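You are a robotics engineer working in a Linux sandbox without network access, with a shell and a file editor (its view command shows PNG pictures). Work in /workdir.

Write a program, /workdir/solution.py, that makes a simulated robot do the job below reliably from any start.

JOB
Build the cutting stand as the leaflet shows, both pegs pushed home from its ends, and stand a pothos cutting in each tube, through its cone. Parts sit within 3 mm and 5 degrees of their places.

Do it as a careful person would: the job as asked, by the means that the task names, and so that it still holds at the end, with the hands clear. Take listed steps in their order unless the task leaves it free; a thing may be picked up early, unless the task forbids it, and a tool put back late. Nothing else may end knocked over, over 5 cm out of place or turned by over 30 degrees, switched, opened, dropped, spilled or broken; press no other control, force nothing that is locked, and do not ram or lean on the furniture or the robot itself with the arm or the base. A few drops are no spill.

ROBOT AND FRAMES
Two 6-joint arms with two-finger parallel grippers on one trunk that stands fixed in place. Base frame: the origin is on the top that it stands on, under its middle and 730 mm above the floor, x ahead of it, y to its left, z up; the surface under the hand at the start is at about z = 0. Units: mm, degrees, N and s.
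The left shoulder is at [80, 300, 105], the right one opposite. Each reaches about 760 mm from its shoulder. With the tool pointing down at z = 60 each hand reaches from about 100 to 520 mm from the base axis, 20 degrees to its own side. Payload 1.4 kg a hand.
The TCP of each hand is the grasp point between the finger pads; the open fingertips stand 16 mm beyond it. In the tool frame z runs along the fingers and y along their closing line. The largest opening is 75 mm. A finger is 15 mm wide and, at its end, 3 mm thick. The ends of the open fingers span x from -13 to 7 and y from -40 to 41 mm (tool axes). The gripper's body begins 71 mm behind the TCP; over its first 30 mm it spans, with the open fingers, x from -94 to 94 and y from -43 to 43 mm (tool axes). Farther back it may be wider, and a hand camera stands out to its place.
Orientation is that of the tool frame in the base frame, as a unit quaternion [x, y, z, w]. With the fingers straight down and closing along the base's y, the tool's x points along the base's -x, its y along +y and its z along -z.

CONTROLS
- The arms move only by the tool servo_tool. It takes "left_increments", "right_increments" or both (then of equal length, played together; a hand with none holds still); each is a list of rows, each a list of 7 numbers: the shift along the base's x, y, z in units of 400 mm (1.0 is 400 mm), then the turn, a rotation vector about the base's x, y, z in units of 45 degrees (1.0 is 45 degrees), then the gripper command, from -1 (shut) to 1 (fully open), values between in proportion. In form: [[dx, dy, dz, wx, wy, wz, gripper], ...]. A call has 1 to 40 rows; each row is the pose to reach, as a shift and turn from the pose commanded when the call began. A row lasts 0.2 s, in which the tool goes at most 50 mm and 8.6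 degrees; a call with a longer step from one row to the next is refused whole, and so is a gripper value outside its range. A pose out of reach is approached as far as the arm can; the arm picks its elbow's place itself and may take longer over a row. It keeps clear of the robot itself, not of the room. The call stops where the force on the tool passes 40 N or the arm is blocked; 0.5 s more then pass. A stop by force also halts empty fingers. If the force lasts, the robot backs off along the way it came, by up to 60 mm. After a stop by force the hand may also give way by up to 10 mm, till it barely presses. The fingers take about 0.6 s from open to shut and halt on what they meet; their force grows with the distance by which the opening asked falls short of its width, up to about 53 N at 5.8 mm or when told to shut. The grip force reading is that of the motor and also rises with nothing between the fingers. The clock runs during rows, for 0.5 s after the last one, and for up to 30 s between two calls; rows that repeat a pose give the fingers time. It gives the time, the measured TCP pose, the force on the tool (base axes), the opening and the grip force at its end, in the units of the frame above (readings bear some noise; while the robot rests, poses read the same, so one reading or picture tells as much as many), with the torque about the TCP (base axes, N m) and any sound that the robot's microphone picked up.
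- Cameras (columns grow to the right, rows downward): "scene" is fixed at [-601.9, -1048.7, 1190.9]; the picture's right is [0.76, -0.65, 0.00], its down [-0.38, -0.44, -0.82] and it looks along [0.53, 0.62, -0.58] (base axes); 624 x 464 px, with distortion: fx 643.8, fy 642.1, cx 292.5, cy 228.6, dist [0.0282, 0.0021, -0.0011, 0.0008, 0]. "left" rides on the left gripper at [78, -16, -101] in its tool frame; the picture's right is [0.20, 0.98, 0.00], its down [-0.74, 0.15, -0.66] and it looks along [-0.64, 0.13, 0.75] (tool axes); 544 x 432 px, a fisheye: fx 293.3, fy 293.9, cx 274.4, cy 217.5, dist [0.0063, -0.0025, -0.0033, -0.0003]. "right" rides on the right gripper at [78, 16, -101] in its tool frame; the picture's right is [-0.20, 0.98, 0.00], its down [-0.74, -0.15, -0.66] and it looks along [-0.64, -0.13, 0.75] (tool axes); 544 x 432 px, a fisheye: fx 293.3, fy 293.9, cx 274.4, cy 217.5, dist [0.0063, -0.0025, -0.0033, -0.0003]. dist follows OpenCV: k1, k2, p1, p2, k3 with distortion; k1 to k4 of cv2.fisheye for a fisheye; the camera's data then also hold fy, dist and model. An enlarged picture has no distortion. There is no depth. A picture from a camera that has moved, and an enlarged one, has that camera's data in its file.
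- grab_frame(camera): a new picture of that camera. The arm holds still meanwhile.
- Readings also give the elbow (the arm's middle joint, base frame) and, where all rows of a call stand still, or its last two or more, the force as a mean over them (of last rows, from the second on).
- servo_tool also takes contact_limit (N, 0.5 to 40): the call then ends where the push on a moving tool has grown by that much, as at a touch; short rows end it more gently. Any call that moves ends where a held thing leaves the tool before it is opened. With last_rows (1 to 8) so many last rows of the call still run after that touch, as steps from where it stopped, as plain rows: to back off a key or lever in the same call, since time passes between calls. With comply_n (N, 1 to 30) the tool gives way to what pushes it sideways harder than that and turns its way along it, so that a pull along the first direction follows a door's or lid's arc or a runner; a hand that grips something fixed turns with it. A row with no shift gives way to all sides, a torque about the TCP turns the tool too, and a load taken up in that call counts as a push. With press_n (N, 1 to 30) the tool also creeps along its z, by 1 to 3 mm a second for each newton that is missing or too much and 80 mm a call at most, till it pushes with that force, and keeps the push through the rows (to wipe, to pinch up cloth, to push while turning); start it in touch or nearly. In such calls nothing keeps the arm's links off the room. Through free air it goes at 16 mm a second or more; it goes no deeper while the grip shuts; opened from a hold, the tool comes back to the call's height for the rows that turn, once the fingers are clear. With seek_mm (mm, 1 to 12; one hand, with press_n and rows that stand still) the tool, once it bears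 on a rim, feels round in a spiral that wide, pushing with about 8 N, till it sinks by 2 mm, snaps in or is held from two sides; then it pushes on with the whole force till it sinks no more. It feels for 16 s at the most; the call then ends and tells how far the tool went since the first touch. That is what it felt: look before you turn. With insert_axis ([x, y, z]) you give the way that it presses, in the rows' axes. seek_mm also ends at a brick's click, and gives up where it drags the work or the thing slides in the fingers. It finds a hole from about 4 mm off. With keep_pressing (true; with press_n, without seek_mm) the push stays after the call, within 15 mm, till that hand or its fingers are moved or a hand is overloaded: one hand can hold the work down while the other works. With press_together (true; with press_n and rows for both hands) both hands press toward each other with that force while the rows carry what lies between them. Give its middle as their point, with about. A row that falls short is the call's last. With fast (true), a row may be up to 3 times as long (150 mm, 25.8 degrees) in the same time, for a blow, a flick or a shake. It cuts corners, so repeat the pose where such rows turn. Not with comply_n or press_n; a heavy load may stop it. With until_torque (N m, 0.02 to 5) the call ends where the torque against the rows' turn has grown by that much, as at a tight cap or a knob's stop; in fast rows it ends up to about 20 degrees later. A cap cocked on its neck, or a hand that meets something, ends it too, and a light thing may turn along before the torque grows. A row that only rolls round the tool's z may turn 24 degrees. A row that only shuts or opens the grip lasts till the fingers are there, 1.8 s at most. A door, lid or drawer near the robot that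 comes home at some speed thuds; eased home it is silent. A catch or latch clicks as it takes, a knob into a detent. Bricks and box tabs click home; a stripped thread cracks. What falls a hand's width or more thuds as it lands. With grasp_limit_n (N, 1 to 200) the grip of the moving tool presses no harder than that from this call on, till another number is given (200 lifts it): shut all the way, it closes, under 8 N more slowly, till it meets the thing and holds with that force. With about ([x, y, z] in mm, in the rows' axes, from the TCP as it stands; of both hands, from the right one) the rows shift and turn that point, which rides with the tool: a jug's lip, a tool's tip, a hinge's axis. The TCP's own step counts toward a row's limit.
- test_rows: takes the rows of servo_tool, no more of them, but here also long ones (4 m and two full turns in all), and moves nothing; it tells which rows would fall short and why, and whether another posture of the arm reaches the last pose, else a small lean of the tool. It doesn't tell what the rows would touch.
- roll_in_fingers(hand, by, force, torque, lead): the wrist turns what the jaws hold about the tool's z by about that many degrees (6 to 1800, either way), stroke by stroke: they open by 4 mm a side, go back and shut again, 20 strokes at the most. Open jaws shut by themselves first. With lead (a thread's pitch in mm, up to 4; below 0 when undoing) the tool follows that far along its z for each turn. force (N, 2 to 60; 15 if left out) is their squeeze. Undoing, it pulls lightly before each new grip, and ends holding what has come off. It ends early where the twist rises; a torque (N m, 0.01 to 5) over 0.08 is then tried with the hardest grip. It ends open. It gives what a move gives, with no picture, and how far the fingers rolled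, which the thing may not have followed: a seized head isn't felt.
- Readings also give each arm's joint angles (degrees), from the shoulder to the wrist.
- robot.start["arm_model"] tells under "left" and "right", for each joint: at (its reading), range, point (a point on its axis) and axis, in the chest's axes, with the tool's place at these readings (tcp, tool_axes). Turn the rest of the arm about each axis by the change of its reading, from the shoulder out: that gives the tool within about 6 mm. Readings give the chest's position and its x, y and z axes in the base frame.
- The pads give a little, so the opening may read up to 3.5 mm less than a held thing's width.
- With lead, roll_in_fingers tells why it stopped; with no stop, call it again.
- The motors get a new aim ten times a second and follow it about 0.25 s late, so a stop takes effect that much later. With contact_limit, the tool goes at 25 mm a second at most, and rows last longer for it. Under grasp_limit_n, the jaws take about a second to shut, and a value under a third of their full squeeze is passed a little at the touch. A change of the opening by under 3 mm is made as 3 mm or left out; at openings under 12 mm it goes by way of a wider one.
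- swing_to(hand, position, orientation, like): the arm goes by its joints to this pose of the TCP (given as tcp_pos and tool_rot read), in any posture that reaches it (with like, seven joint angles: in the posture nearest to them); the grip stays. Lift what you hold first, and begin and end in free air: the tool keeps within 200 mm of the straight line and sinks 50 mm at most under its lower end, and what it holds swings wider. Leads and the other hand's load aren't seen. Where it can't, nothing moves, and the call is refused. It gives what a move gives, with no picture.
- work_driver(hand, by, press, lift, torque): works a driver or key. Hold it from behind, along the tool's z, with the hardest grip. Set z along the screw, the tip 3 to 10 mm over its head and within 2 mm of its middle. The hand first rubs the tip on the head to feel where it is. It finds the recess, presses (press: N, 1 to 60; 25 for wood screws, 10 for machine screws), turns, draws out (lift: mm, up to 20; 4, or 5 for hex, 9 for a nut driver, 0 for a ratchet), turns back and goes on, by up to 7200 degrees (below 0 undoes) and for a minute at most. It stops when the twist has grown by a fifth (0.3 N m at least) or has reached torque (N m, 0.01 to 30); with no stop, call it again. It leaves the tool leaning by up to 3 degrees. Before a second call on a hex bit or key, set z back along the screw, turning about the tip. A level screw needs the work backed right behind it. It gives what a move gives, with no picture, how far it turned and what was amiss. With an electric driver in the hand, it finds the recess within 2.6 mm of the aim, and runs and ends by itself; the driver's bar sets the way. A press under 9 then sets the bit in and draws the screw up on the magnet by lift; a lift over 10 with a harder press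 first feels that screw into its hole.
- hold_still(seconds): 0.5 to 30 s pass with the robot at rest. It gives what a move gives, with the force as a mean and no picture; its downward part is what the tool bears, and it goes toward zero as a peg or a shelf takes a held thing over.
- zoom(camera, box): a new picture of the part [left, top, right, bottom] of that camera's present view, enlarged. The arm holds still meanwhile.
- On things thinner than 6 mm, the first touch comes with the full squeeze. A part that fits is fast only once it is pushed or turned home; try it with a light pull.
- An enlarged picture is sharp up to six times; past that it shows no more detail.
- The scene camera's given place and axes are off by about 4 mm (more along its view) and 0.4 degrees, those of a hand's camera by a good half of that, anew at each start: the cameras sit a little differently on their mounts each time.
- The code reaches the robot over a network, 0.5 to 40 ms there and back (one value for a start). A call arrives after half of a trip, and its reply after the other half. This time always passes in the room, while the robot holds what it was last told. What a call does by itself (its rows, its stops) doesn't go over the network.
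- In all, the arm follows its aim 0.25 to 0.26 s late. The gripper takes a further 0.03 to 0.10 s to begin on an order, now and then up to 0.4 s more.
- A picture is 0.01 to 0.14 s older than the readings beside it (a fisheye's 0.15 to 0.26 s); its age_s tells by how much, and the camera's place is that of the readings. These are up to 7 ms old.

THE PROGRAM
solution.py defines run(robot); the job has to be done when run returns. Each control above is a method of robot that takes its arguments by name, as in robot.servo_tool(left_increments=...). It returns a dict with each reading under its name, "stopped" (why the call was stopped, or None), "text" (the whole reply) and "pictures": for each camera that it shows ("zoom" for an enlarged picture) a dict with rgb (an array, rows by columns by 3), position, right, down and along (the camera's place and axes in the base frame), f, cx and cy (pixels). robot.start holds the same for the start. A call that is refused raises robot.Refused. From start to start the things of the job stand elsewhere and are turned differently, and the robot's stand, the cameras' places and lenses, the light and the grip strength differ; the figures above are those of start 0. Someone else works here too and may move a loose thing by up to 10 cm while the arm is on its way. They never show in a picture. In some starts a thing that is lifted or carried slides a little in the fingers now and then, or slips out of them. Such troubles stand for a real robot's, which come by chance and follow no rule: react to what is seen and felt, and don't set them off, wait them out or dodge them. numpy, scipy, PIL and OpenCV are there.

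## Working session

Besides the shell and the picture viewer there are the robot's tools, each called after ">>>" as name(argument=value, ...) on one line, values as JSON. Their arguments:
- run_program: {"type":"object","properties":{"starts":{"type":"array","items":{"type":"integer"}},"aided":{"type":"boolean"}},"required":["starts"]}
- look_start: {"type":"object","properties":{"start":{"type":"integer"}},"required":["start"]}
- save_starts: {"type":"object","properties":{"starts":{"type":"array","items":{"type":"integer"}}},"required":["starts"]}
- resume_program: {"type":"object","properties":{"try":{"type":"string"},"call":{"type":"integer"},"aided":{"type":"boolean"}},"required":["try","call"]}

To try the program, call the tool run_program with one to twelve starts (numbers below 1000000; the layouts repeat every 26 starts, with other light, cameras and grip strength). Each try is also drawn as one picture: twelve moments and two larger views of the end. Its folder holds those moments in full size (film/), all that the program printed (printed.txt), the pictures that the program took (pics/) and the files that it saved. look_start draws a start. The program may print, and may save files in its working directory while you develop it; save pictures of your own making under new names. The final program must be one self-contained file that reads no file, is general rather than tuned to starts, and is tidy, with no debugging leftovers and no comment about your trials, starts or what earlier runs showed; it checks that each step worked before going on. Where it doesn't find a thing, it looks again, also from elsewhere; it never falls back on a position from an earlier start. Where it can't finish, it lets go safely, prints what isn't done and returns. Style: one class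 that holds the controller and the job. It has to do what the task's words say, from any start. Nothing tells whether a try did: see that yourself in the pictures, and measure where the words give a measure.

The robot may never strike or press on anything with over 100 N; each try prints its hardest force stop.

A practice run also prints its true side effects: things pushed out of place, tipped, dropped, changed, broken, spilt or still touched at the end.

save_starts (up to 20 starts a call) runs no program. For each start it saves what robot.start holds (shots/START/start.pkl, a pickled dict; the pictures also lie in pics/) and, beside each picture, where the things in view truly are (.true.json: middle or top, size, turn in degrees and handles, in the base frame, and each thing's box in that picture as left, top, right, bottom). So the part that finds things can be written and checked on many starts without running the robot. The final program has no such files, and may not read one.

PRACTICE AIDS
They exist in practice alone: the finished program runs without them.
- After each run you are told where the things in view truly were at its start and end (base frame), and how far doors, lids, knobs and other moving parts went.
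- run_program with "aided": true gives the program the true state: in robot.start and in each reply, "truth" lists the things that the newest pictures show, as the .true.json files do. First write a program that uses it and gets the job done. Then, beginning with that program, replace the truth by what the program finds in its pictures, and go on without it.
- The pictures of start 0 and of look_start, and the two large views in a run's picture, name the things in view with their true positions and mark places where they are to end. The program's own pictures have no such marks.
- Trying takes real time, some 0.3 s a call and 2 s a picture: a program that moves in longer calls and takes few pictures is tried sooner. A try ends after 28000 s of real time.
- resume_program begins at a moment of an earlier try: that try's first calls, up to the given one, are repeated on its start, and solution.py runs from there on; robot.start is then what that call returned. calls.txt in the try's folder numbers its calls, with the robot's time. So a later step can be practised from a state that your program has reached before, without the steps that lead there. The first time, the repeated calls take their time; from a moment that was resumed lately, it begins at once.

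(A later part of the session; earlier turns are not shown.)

>>> run_program(starts=[0,3,9,13,16,23])

```text
start 0: the program ran to its end; ended at 89 s after 54 calls; force stops 0; side effects: none; picture: runs/013_start0/film.png
truly, at the start (base frame, mm): walnut base board middle [387.0, 103.0, 12.0], turned -91.0 degrees; walnut rail middle [271.0, 47.0, 8.0], turned -86.0 degrees; walnut upright middle [466.0, -173.0, 64.0], turned -93.0 degrees; locking peg middle [325.0, 622.0, 9.0], turned -31.0 degrees; walnut upright middle [463.0, -233.0, 64.0], turned -93.0 degrees; locking peg middle [163.0, -138.0, 9.0], turned -9.0 degrees; brass name plate middle [458.0, -308.0, 28.0], turned -93.0 degrees; glass tube middle [525.0, 515.0, 53.0], turned -152.0 degrees; ceramic cone middle [418.0, -428.0, 15.0], turned 131.0 degrees; pothos cutting middle [373.0, 608.0, 15.0], turned 110.0 degrees; glass tube middle [378.0, 390.0, 53.0], turned 134.0 degrees; ceramic cone middle [146.0, 23.0, 15.0], turned 122.0 degrees; pothos cutting middle [525.0, 642.0, 15.0], turned -130.0 degrees; glass tube middle [185.0, 305.0, 53.0], turned -123.0 degrees; ceramic cone middle [294.0, -330.0, 15.0], turned -31.0 degrees; pothos cutting middle [176.0, 461.0, 15.0], turned 21.0 degrees
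truly, at the end (base frame, mm): walnut base board middle [387.0, 103.0, 12.0], turned -91.0 degrees; walnut rail middle [271.0, 47.0, 8.0], turned -86.0 degrees; walnut upright middle [466.0, -173.0, 64.0], turned -93.0 degrees; locking peg middle [325.0, 622.0, 9.0], turned -31.0 degrees; walnut upright middle [463.0, -233.0, 64.0], turned -93.0 degrees; brass name plate middle [458.0, -308.0, 28.0], turned -93.0 degrees; glass tube middle [525.0, 515.0, 53.0], turned -152.0 degrees; ceramic cone middle [418.0, -428.0, 15.0], turned 131.0 degrees; pothos cutting middle [373.0, 608.0, 15.0], turned 110.0 degrees; glass tube middle [378.0, 390.0, 53.0], turned 134.0 degrees; ceramic cone middle [146.0, 23.0, 15.0], turned 122.0 degrees; pothos cutting middle [525.0, 642.0, 15.0], turned -130.0 degrees; glass tube middle [185.0, 305.0, 53.0], turned -123.0 degrees; ceramic cone middle [294.0, -330.0, 15.0], turned -31.0 degrees; pothos cutting middle [176.0, 461.0, 15.0], turned 21.0 degrees; glass tube middle [256.0, 314.0, 53.0], turned -16.0 degrees
crash

start 3: the program ran to its end; ended at 320 s after 176 calls; force stops 0; side effects: none; picture: runs/013_start3/film.png
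truly, at the start (base frame, mm): walnut base board middle [425.0, -265.0, 12.0], turned -89.0 degrees; walnut rail middle [209.0, -411.0, 8.0], turned -100.0 degrees; walnut upright middle [489.0, -562.0, 64.0], turned -88.0 degrees; locking peg middle [259.0, 26.0, 9.0], turned -10.0 degrees; walnut upright middle [491.0, -622.0, 64.0], turned -88.0 degrees; locking peg middle [416.0, -638.0, 9.0], turned 59.0 degrees; brass name plate middle [494.0, -697.0, 28.0], turned -88.0 degrees; glass tube middle [124.0, -47.0, 53.0], turned 30.0 degrees; ceramic cone middle [352.0, -555.0, 15.0], turned -50.0 degrees; pothos cutting middle [192.0, 123.0, 20.0], turned 88.0 degrees; glass tube middle [420.0, 243.0, 53.0], turned 63.0 degrees; ceramic cone middle [676.0, -554.0, 15.0], turned 21.0 degrees; pothos cutting middle [417.0, 91.0, 15.0], turned 131.0 degrees; glass tube middle [187.0, -125.0, 53.0], turned 84.0 degrees; ceramic cone middle [329.0, -758.0, 15.0], turned -130.0 degrees; pothos cutting middle [284.0, -65.0, 20.0], turned 162.0 degrees
truly, at the end (base frame, mm): walnut base board middle [425.0, -265.0, 12.0], turned -89.0 degrees; walnut rail middle [209.0, -411.0, 8.0], turned -100.0 degrees; walnut upright middle [489.0, -562.0, 64.0], turned -88.0 degrees; locking peg middle [259.0, 26.0, 9.0], turned -10.0 degrees; walnut upright middle [491.0, -622.0, 64.0], turned -88.0 degrees; locking peg middle [416.0, -638.0, 9.0], turned 59.0 degrees; brass name plate middle [494.0, -697.0, 28.0], turned -88.0 degrees; glass tube middle [124.0, -47.0, 53.0], turned 30.0 degrees; ceramic cone middle [352.0, -555.0, 15.0], turned -50.0 degrees; pothos cutting middle [192.0, 123.0, 20.0], turned 88.0 degrees; glass tube middle [420.0, 243.0, 53.0], turned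 63.0 degrees; pothos cutting middle [417.0, 91.0, 15.0], turned 131.0 degrees; glass tube middle [187.0, -125.0, 53.0], turned 84.0 degrees; ceramic cone middle [329.0, -758.0, 15.0], turned -130.0 degrees; pothos cutting middle [284.0, -65.0, 20.0], turned 162.0 degrees; glass tube middle [652.0, 265.0, 53.0], turned -101.0 degrees

start 9: the program ran to its end; ended at 322 s after 177 calls; force stops 0; side effects: none; picture: runs/013_start9/film.png
truly, at the start (base frame, mm): walnut base board middle [408.0, -60.0, 12.0], turned -97.0 degrees; walnut rail middle [288.0, -50.0, 8.0], turned -90.0 degrees; walnut upright middle [515.0, -362.0, 64.0], turned -87.0 degrees; locking peg middle [499.0, 471.0, 9.0], turned 76.0 degrees; walnut upright middle [518.0, -422.0, 64.0], turned -87.0 degrees; locking peg middle [452.0, -335.0, 9.0], turned -79.0 degrees; brass name plate middle [521.0, -497.0, 28.0], turned -87.0 degrees; glass tube middle [412.0, 221.0, 53.0], turned -107.0 degrees; ceramic cone middle [181.0, -79.0, 15.0], turned -18.0 degrees; pothos cutting middle [637.0, 229.0, 4.0], turned 169.0 degrees; glass tube middle [346.0, 220.0, 53.0], turned -169.0 degrees; ceramic cone middle [414.0, -537.0, 15.0], turned -18.0 degrees; pothos cutting middle [625.0, 362.0, 15.0], turned 99.0 degrees; glass tube middle [428.0, 341.0, 53.0], turned 176.0 degrees; ceramic cone middle [155.0, -224.0, 15.0], turned 55.0 degrees; pothos cutting middle [324.0, 290.0, 15.0], turned 139.0 degrees
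truly, at the end (base frame, mm): walnut base board middle [408.0, -60.0, 12.0], turned -97.0 degrees; walnut rail middle [288.0, -50.0, 8.0], turned -90.0 degrees; walnut upright middle [515.0, -362.0, 64.0], turned -87.0 degrees; locking peg middle [499.0, 471.0, 9.0], turned 76.0 degrees; walnut upright middle [518.0, -422.0, 64.0], turned -87.0 degrees; locking peg middle [452.0, -335.0, 9.0], turned -79.0 degrees; brass name plate middle [521.0, -497.0, 28.0], turned -87.0 degrees; glass tube middle [412.0, 221.0, 53.0], turned -107.0 degrees; ceramic cone middle [181.0, -79.0, 15.0], turned -18.0 degrees; pothos cutting middle [637.0, 229.0, 4.0], turned 169.0 degrees; glass tube middle [346.0, 220.0, 53.0], turned -169.0 degrees; ceramic cone middle [414.0, -537.0, 15.0], turned -18.0 degrees; pothos cutting middle [625.0, 362.0, 15.0], turned 99.0 degrees; glass tube middle [428.0, 341.0, 53.0], turned 176.0 degrees; ceramic cone middle [155.0, -224.0, 15.0], turned 55.0 degrees; pothos cutting middle [324.0, 290.0, 15.0], turned 139.0 degrees

start 13: the program ran to its end; ended at 509 s after 253 calls; force stops 0; side effects: none; picture: runs/013_start13/film.png
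truly, at the start (base frame, mm): walnut base board middle [363.0, 0.0, 12.0], turned -90.0 degrees; walnut rail middle [239.0, -28.0, 8.0], turned -94.0 degrees; walnut upright middle [445.0, -291.0, 64.0], turned -88.0 degrees; locking peg middle [148.0, 281.0, 9.0], turned -168.0 degrees; walnut upright middle [447.0, -351.0, 64.0], turned -88.0 degrees; locking peg middle [156.0, -344.0, 9.0], turned -113.0 degrees; brass name plate middle [449.0, -426.0, 28.0], turned -88.0 degrees; glass tube middle [337.0, 353.0, 53.0], turned -162.0 degrees; ceramic cone middle [633.0, -233.0, 15.0], turned -116.0 degrees; pothos cutting middle [412.0, 569.0, 20.0], turned -82.0 degrees; glass tube middle [584.0, 491.0, 53.0], turned -38.0 degrees; ceramic cone middle [289.0, -482.0, 15.0], turned -84.0 degrees; pothos cutting middle [108.0, 489.0, 50.0], turned -85.0 degrees; glass tube middle [230.0, 365.0, 53.0], turned -9.0 degrees; ceramic cone middle [307.0, -361.0, 15.0], turned 22.0 degrees; pothos cutting middle [482.0, 336.0, 7.0], turned -3.0 degrees
truly, at the end (base frame, mm): walnut base board middle [363.0, 0.0, 12.0], turned -90.0 degrees; walnut rail middle [239.0, -28.0, 8.0], turned -94.0 degrees; walnut upright middle [445.0, -291.0, 64.0], turned -88.0 degrees; locking peg middle [148.0, 281.0, 9.0], turned -168.0 degrees; walnut upright middle [447.0, -351.0, 64.0], turned -88.0 degrees; locking peg middle [156.0, -344.0, 9.0], turned -113.0 degrees; brass name plate middle [449.0, -426.0, 28.0], turned -88.0 degrees; glass tube middle [337.0, 353.0, 53.0], turned -162.0 degrees; ceramic cone middle [633.0, -233.0, 15.0], turned -116.0 degrees; pothos cutting middle [412.0, 569.0, 20.0], turned -82.0 degrees; glass tube middle [584.0, 491.0, 53.0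], turned -38.0 degrees; ceramic cone middle [289.0, -482.0, 15.0], turned -84.0 degrees; pothos cutting middle [108.0, 489.0, 50.0], turned -85.0 degrees; glass tube middle [230.0, 365.0, 53.0], turned -9.0 degrees; ceramic cone middle [307.0, -361.0, 15.0], turned 22.0 degrees; pothos cutting middle [482.0, 336.0, 7.0], turned -3.0 degrees

start 16: the program ran to its end; ended at 345 s after 187 calls; force stops 0; side effects: none; picture: runs/013_start16/film.png
truly, at the start (base frame, mm): walnut base board middle [421.0, -263.0, 12.0], turned -92.0 degrees; walnut rail middle [197.0, -318.0, 8.0], turned 99.0 degrees; walnut upright middle [507.0, -572.0, 64.0], turned -89.0 degrees; locking peg middle [193.0, -56.0, 9.0], turned -146.0 degrees; walnut upright middle [508.0, -632.0, 64.0], turned -89.0 degrees; locking peg middle [695.0, -569.0, 9.0], turned -129.0 degrees; brass name plate middle [510.0, -707.0, 28.0], turned -89.0 degrees; glass tube middle [191.0, 118.0, 53.0], turned -118.0 degrees; ceramic cone middle [167.0, -585.0, 15.0], turned -134.0 degrees; pothos cutting middle [305.0, 156.0, 2.0], turned 136.0 degrees; glass tube middle [268.0, 10.0, 53.0], turned 1.0 degrees; ceramic cone middle [247.0, -701.0, 15.0], turned 112.0 degrees; pothos cutting middle [407.0, 292.0, 15.0], turned 48.0 degrees; glass tube middle [302.0, 200.0, 53.0], turned -111.0 degrees; ceramic cone middle [321.0, -501.0, 15.0], turned -20.0 degrees; pothos cutting middle [593.0, 133.0, 50.0], turned -79.0 degrees
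truly, at the end (base frame, mm): walnut base board middle [421.0, -263.0, 12.0], turned -92.0 degrees; walnut rail middle [197.0, -318.0, 8.0], turned 99.0 degrees; walnut upright middle [507.0, -572.0, 64.0], turned -89.0 degrees; locking peg middle [193.0, -56.0, 9.0], turned -146.0 degrees; walnut upright middle [508.0, -632.0, 64.0], turned -89.0 degrees; locking peg middle [695.0, -569.0, 9.0], turned -129.0 degrees; brass name plate middle [510.0, -707.0, 28.0], turned -89.0 degrees; glass tube middle [191.0, 118.0, 53.0], turned -118.0 degrees; ceramic cone middle [167.0, -585.0, 15.0], turned -134.0 degrees; pothos cutting middle [305.0, 156.0, 2.0], turned 136.0 degrees; glass tube middle [268.0, 10.0, 53.0], turned 1.0 degrees; ceramic cone middle [247.0, -701.0, 15.0], turned 112.0 degrees; pothos cutting middle [407.0, 292.0, 15.0], turned 48.0 degrees; glass tube middle [302.0, 200.0, 53.0], turned -111.0 degrees; ceramic cone middle [321.0, -501.0, 15.0], turned -20.0 degrees; pothos cutting middle [593.0, 133.0, 50.0], turned -79.0 degrees

start 23: the program ran to its end; ended at 474 s after 251 calls; force stops 0; side effects: none; picture: runs/013_start23/film.png
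truly, at the start (base frame, mm): walnut base board middle [362.0, -75.0, 12.0], turned -89.0 degrees; walnut rail middle [259.0, -51.0, 8.0], turned -89.0 degrees; walnut upright middle [469.0, -307.0, 64.0], turned -89.0 degrees; locking peg middle [220.0, 298.0, 9.0], turned -26.0 degrees; walnut upright middle [470.0, -367.0, 64.0], turned -89.0 degrees; locking peg middle [190.0, -438.0, 9.0], turned -114.0 degrees; brass name plate middle [472.0, -442.0, 28.0], turned -89.0 degrees; glass tube middle [131.0, 30.0, 53.0], turned 152.0 degrees; ceramic cone middle [565.0, -331.0, 15.0], turned 68.0 degrees; pothos cutting middle [409.0, 381.0, 15.0], turned -127.0 degrees; glass tube middle [216.0, 224.0, 53.0], turned 24.0 degrees; ceramic cone middle [87.0, -57.0, 15.0], turned 34.0 degrees; pothos cutting middle [334.0, 544.0, 15.0], turned 33.0 degrees; glass tube middle [446.0, 37.0, 53.0], turned -90.0 degrees; ceramic cone middle [359.0, -419.0, 15.0], turned -64.0 degrees; pothos cutting middle [296.0, 223.0, 21.0], turned -61.0 degrees
truly, at the end (base frame, mm): walnut base board middle [362.0, -75.0, 12.0], turned -89.0 degrees; walnut rail middle [259.0, -51.0, 8.0], turned -89.0 degrees; walnut upright middle [469.0, -307.0, 64.0], turned -89.0 degrees; locking peg middle [220.0, 298.0, 9.0], turned -26.0 degrees; walnut upright middle [470.0, -367.0, 64.0], turned -89.0 degrees; locking peg middle [190.0, -438.0, 9.0], turned -114.0 degrees; brass name plate middle [472.0, -442.0, 28.0], turned -89.0 degrees; glass tube middle [131.0, 30.0, 53.0], turned 152.0 degrees; ceramic cone middle [565.0, -331.0, 15.0], turned 68.0 degrees; pothos cutting middle [409.0, 381.0, 15.0], turned -127.0 degrees; glass tube middle [216.0, 224.0, 53.0], turned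 24.0 degrees; ceramic cone middle [87.0, -57.0, 15.0], turned 34.0 degrees; pothos cutting middle [334.0, 544.0, 15.0], turned 33.0 degrees; glass tube middle [446.0, 37.0, 53.0], turned -90.0 degrees; ceramic cone middle [359.0, -419.0, 15.0], turned -64.0 degrees; pothos cutting middle [296.0, 223.0, 21.0], turned -61.0 degrees
```

```bash
cd /workdir/runs; tail -12 013_start0/log.txt; for s in 3 9 13 16 23; do echo == $s; grep -E "scan|missing|CHECK|REPLY" 013_start$s/log.txt; done; python3 - <<'E'
import cv2,numpy as np
I=[cv2.imread(f'013_start{s}/map.png') for s in(13,23,16,9)]
cv2.imwrite('../tmp/o.png',np.vstack([np.hstack(I[:2]),np.hstack(I[2:])]))
E
```

```text
    try: do_survey(b)
         ~~~~~~~~~^^^
  File "solution.py", line 1256, in do_survey
    b.scan = scan; b.survey(); del b.scan
                   ~~~~~~~~^^
  File "solution.py", line 1200, in survey
    self.board = self.add('board', self.calibrate(self.first_sight_of_board()))
                                   ~~~~~~~~~~~~~~^^^^^^^^^^^^^^^^^^^^^^^^^^^^^
  File "solution.py", line 1141, in calibrate
    raise RuntimeError(f'the {hand} camera could not find the base board')
RuntimeError: the left camera could not find the base board

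== 3
[175 170s] scan 30 ['leaflet', 'block', 'carton', 'rack', 'rail', 'cone', 'peg', 'tube', 'cutting']
[175 239s] missing [] cpu 41.777898717
[176 251s] CHECKPOINT survey call 176 3_319.5
== 9
[176 171s] scan 30 ['leaflet', 'block', 'carton', 'rack', 'rail', 'cone', 'peg', 'tube', 'cutting']
[176 245s] missing [] cpu 41.647735808
[177 258s] CHECKPOINT survey call 177 9_322.4
== 13
[186 189s] scan 30 ['leaflet', 'block', 'carton', 'rack', 'rail', 'cone', 'peg', 'tube', 'cutting']
[220 320s] scan 10 ['rack', 'cutting']
[252 374s] scan 10 ['rack', 'cutting']
[252 385s] missing ['rack', 'cutting'] cpu 69.174259995
[253 390s] CHECKPOINT survey call 253 13_509.1
== 16
[186 192s] scan 30 ['leaflet', 'block', 'carton', 'rack', 'rail', 'cone', 'peg', 'tube', 'cutting']
[186 267s] missing [] cpu 45.75720892
[187 279s] CHECKPOINT survey call 187 16_344.7
== 23
[185 185s] scan 30 ['leaflet', 'block', 'carton', 'rack', 'rail', 'cone', 'peg', 'tube', 'cutting']
[217 312s] scan 10 ['cutting']
[250 357s] scan 10 ['cutting']
[250 364s] missing ['cutting'] cpu 60.142101093
[251 367s] CHECKPOINT survey call 251 23_473.7
```

View /workdir/tmp/o.png

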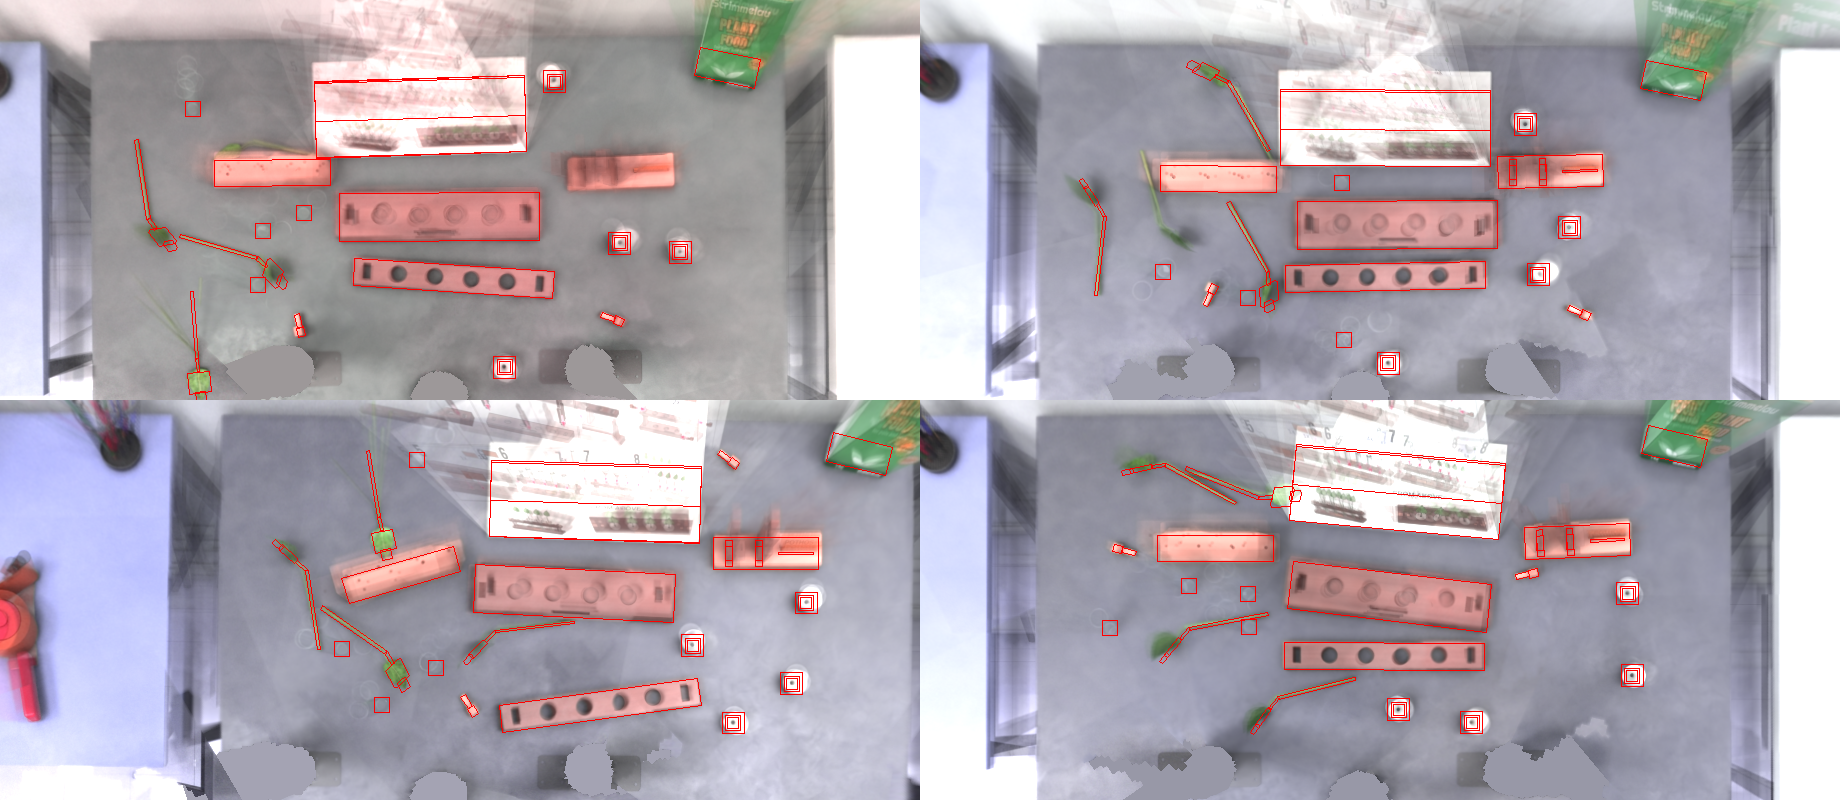

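```bash
cd /workdir/runs && grep -E "locate (rack|block)" 013_start13/log.txt 013_start{3,9,16,23}/log.txt | cut -c1-170; head -12 013_start0/calls.txt | cut -c1-150; ls 013_start0/pics | head -12;  python3 - <<'E'
import cv2,numpy as np,glob
F=sorted(glob.glob('013_start0/pics/*zoom*.png'))[:12]
I=[cv2.resize(cv2.imread(f),(260,230)) for f in F]
cv2.imwrite('../tmp/o.png',np.vstack([np.hstack(I[:6]),np.hstack(I[6:])]))
E
```

```text
013_start13/log.txt:[186 201s] locate block 6 pic 0 share 0.61 n 395 moved [ 2.   0.5  0.5 -0.1  0.   0.5] (453.5,335.0,0.5 yaw -89.5 tilt 0.1)
013_start13/log.txt:[186 214s] locate rack 6 pic 0 share 0.49 n 303 moved [-0.8  0.7  0.1  0.   0.1 -1.2] (453.6,-362.2,0.1 yaw -88.2 tilt 0.1)
013_start13/log.txt:[186 216s] locate rack 6 pic 0 share 0.33 n 135 moved [-0.9  1.6 -0.   0.   0.   1.3] (234.7,-118.2,-0.0 yaw -91.7 tilt 0.0)
013_start13/log.txt:[186 217s] locate rack 6 pic 0 share 0.31 n 167 moved [-3.1  2.9 -0.1 -0.   0.  -1.5] (251.9,64.1,-0.1 yaw -91.5 tilt 0.0)
013_start13/log.txt:[220 324s] locate rack 6 pic 0 share 0.49 n 303 moved [-0.8  0.7  0.1  0.   0.1 -1.2] (453.6,-362.2,0.1 yaw -88.2 tilt 0.1)
013_start13/log.txt:[252 379s] locate rack 6 pic 0 share 0.49 n 327 moved [-0.7  0.5 -0.1  0.   0.1 -1.3] (453.4,-362.2,-0.1 yaw -88.3 tilt 0.1)
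013_start3/log.txt:[175 175s] locate block 6 pic 0 share 0.82 n 451 moved [-1.3  1.9  0.6 -0.1  0.1  1.5] (502.9,98.3,0.6 yaw -88.5 tilt 0.1)
013_start3/log.txt:[175 181s] locate rack 6 pic 0 share 0.56 n 273 moved [-1.   2.3 -0.5  0.   0.1  0.3] (507.3,-621.8,-0.5 yaw -86.7 tilt 0.1)
013_start9/log.txt:[176 177s] locate block 6 pic 0 share 0.69 n 405 moved [-3.4 -2.2  0.5  0.   0.  -0.1] (502.8,288.4,0.5 yaw -90.1 tilt 0.0)
013_start9/log.txt:[176 185s] locate rack 6 pic 0 share 0.83 n 439 moved [ 0.  -0.  -1.   0.   0.1 -0.4] (517.0,-435.0,-1.0 yaw -87.4 tilt 0.1)
013_start16/log.txt:[186 205s] locate block 6 pic 0 share 0.56 n 337 moved [ 0.1  1.9  1.  -0.   0.   1. ] (450.8,77.4,1.0 yaw -74.0 tilt 0.1)
013_start16/log.txt:[186 217s] locate rack 6 pic 0 share 0.69 n 403 moved [ 1.6  0.3 -1.2  0.1  0.1  0.1] (493.3,-652.6,-1.2 yaw -89.9 tilt 0.1)
013_start23/log.txt:[185 196s] locate block 6 pic 0 share 0.65 n 496 moved [ 1.5  1.4  0.7  0.1 -0.  -0.4] (442.4,283.5,0.7 yaw -90.4 tilt 0.1)
013_start23/log.txt:[185 209s] locate rack 6 pic 0 share 0.57 n 294 moved [ 1.9  3.6 -0.2  0.   0.  -1.8] (456.7,-380.7,-0.2 yaw -88.8 tilt 0.0)
1 2.8 s servo_tool
2 5.5 s servo_tool
3 8.3 s servo_tool
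4 10.8 s servo_tool
5 10.8 s zoom
6 10.9 s zoom
7 10.9 s zoom
8 14.9 s servo_tool
9 17.8 s servo_tool
10 17.8 s zoom
11 17.9 s zoom
12 17.9 s zoom
000_left.json
000_left.png
000_right.json
000_right.png
000_scene.json
000_scene.png
007_zoom.json
007_zoom.png
008_zoom.json
008_zoom.png
009_zoom.json
009_zoom.png
```

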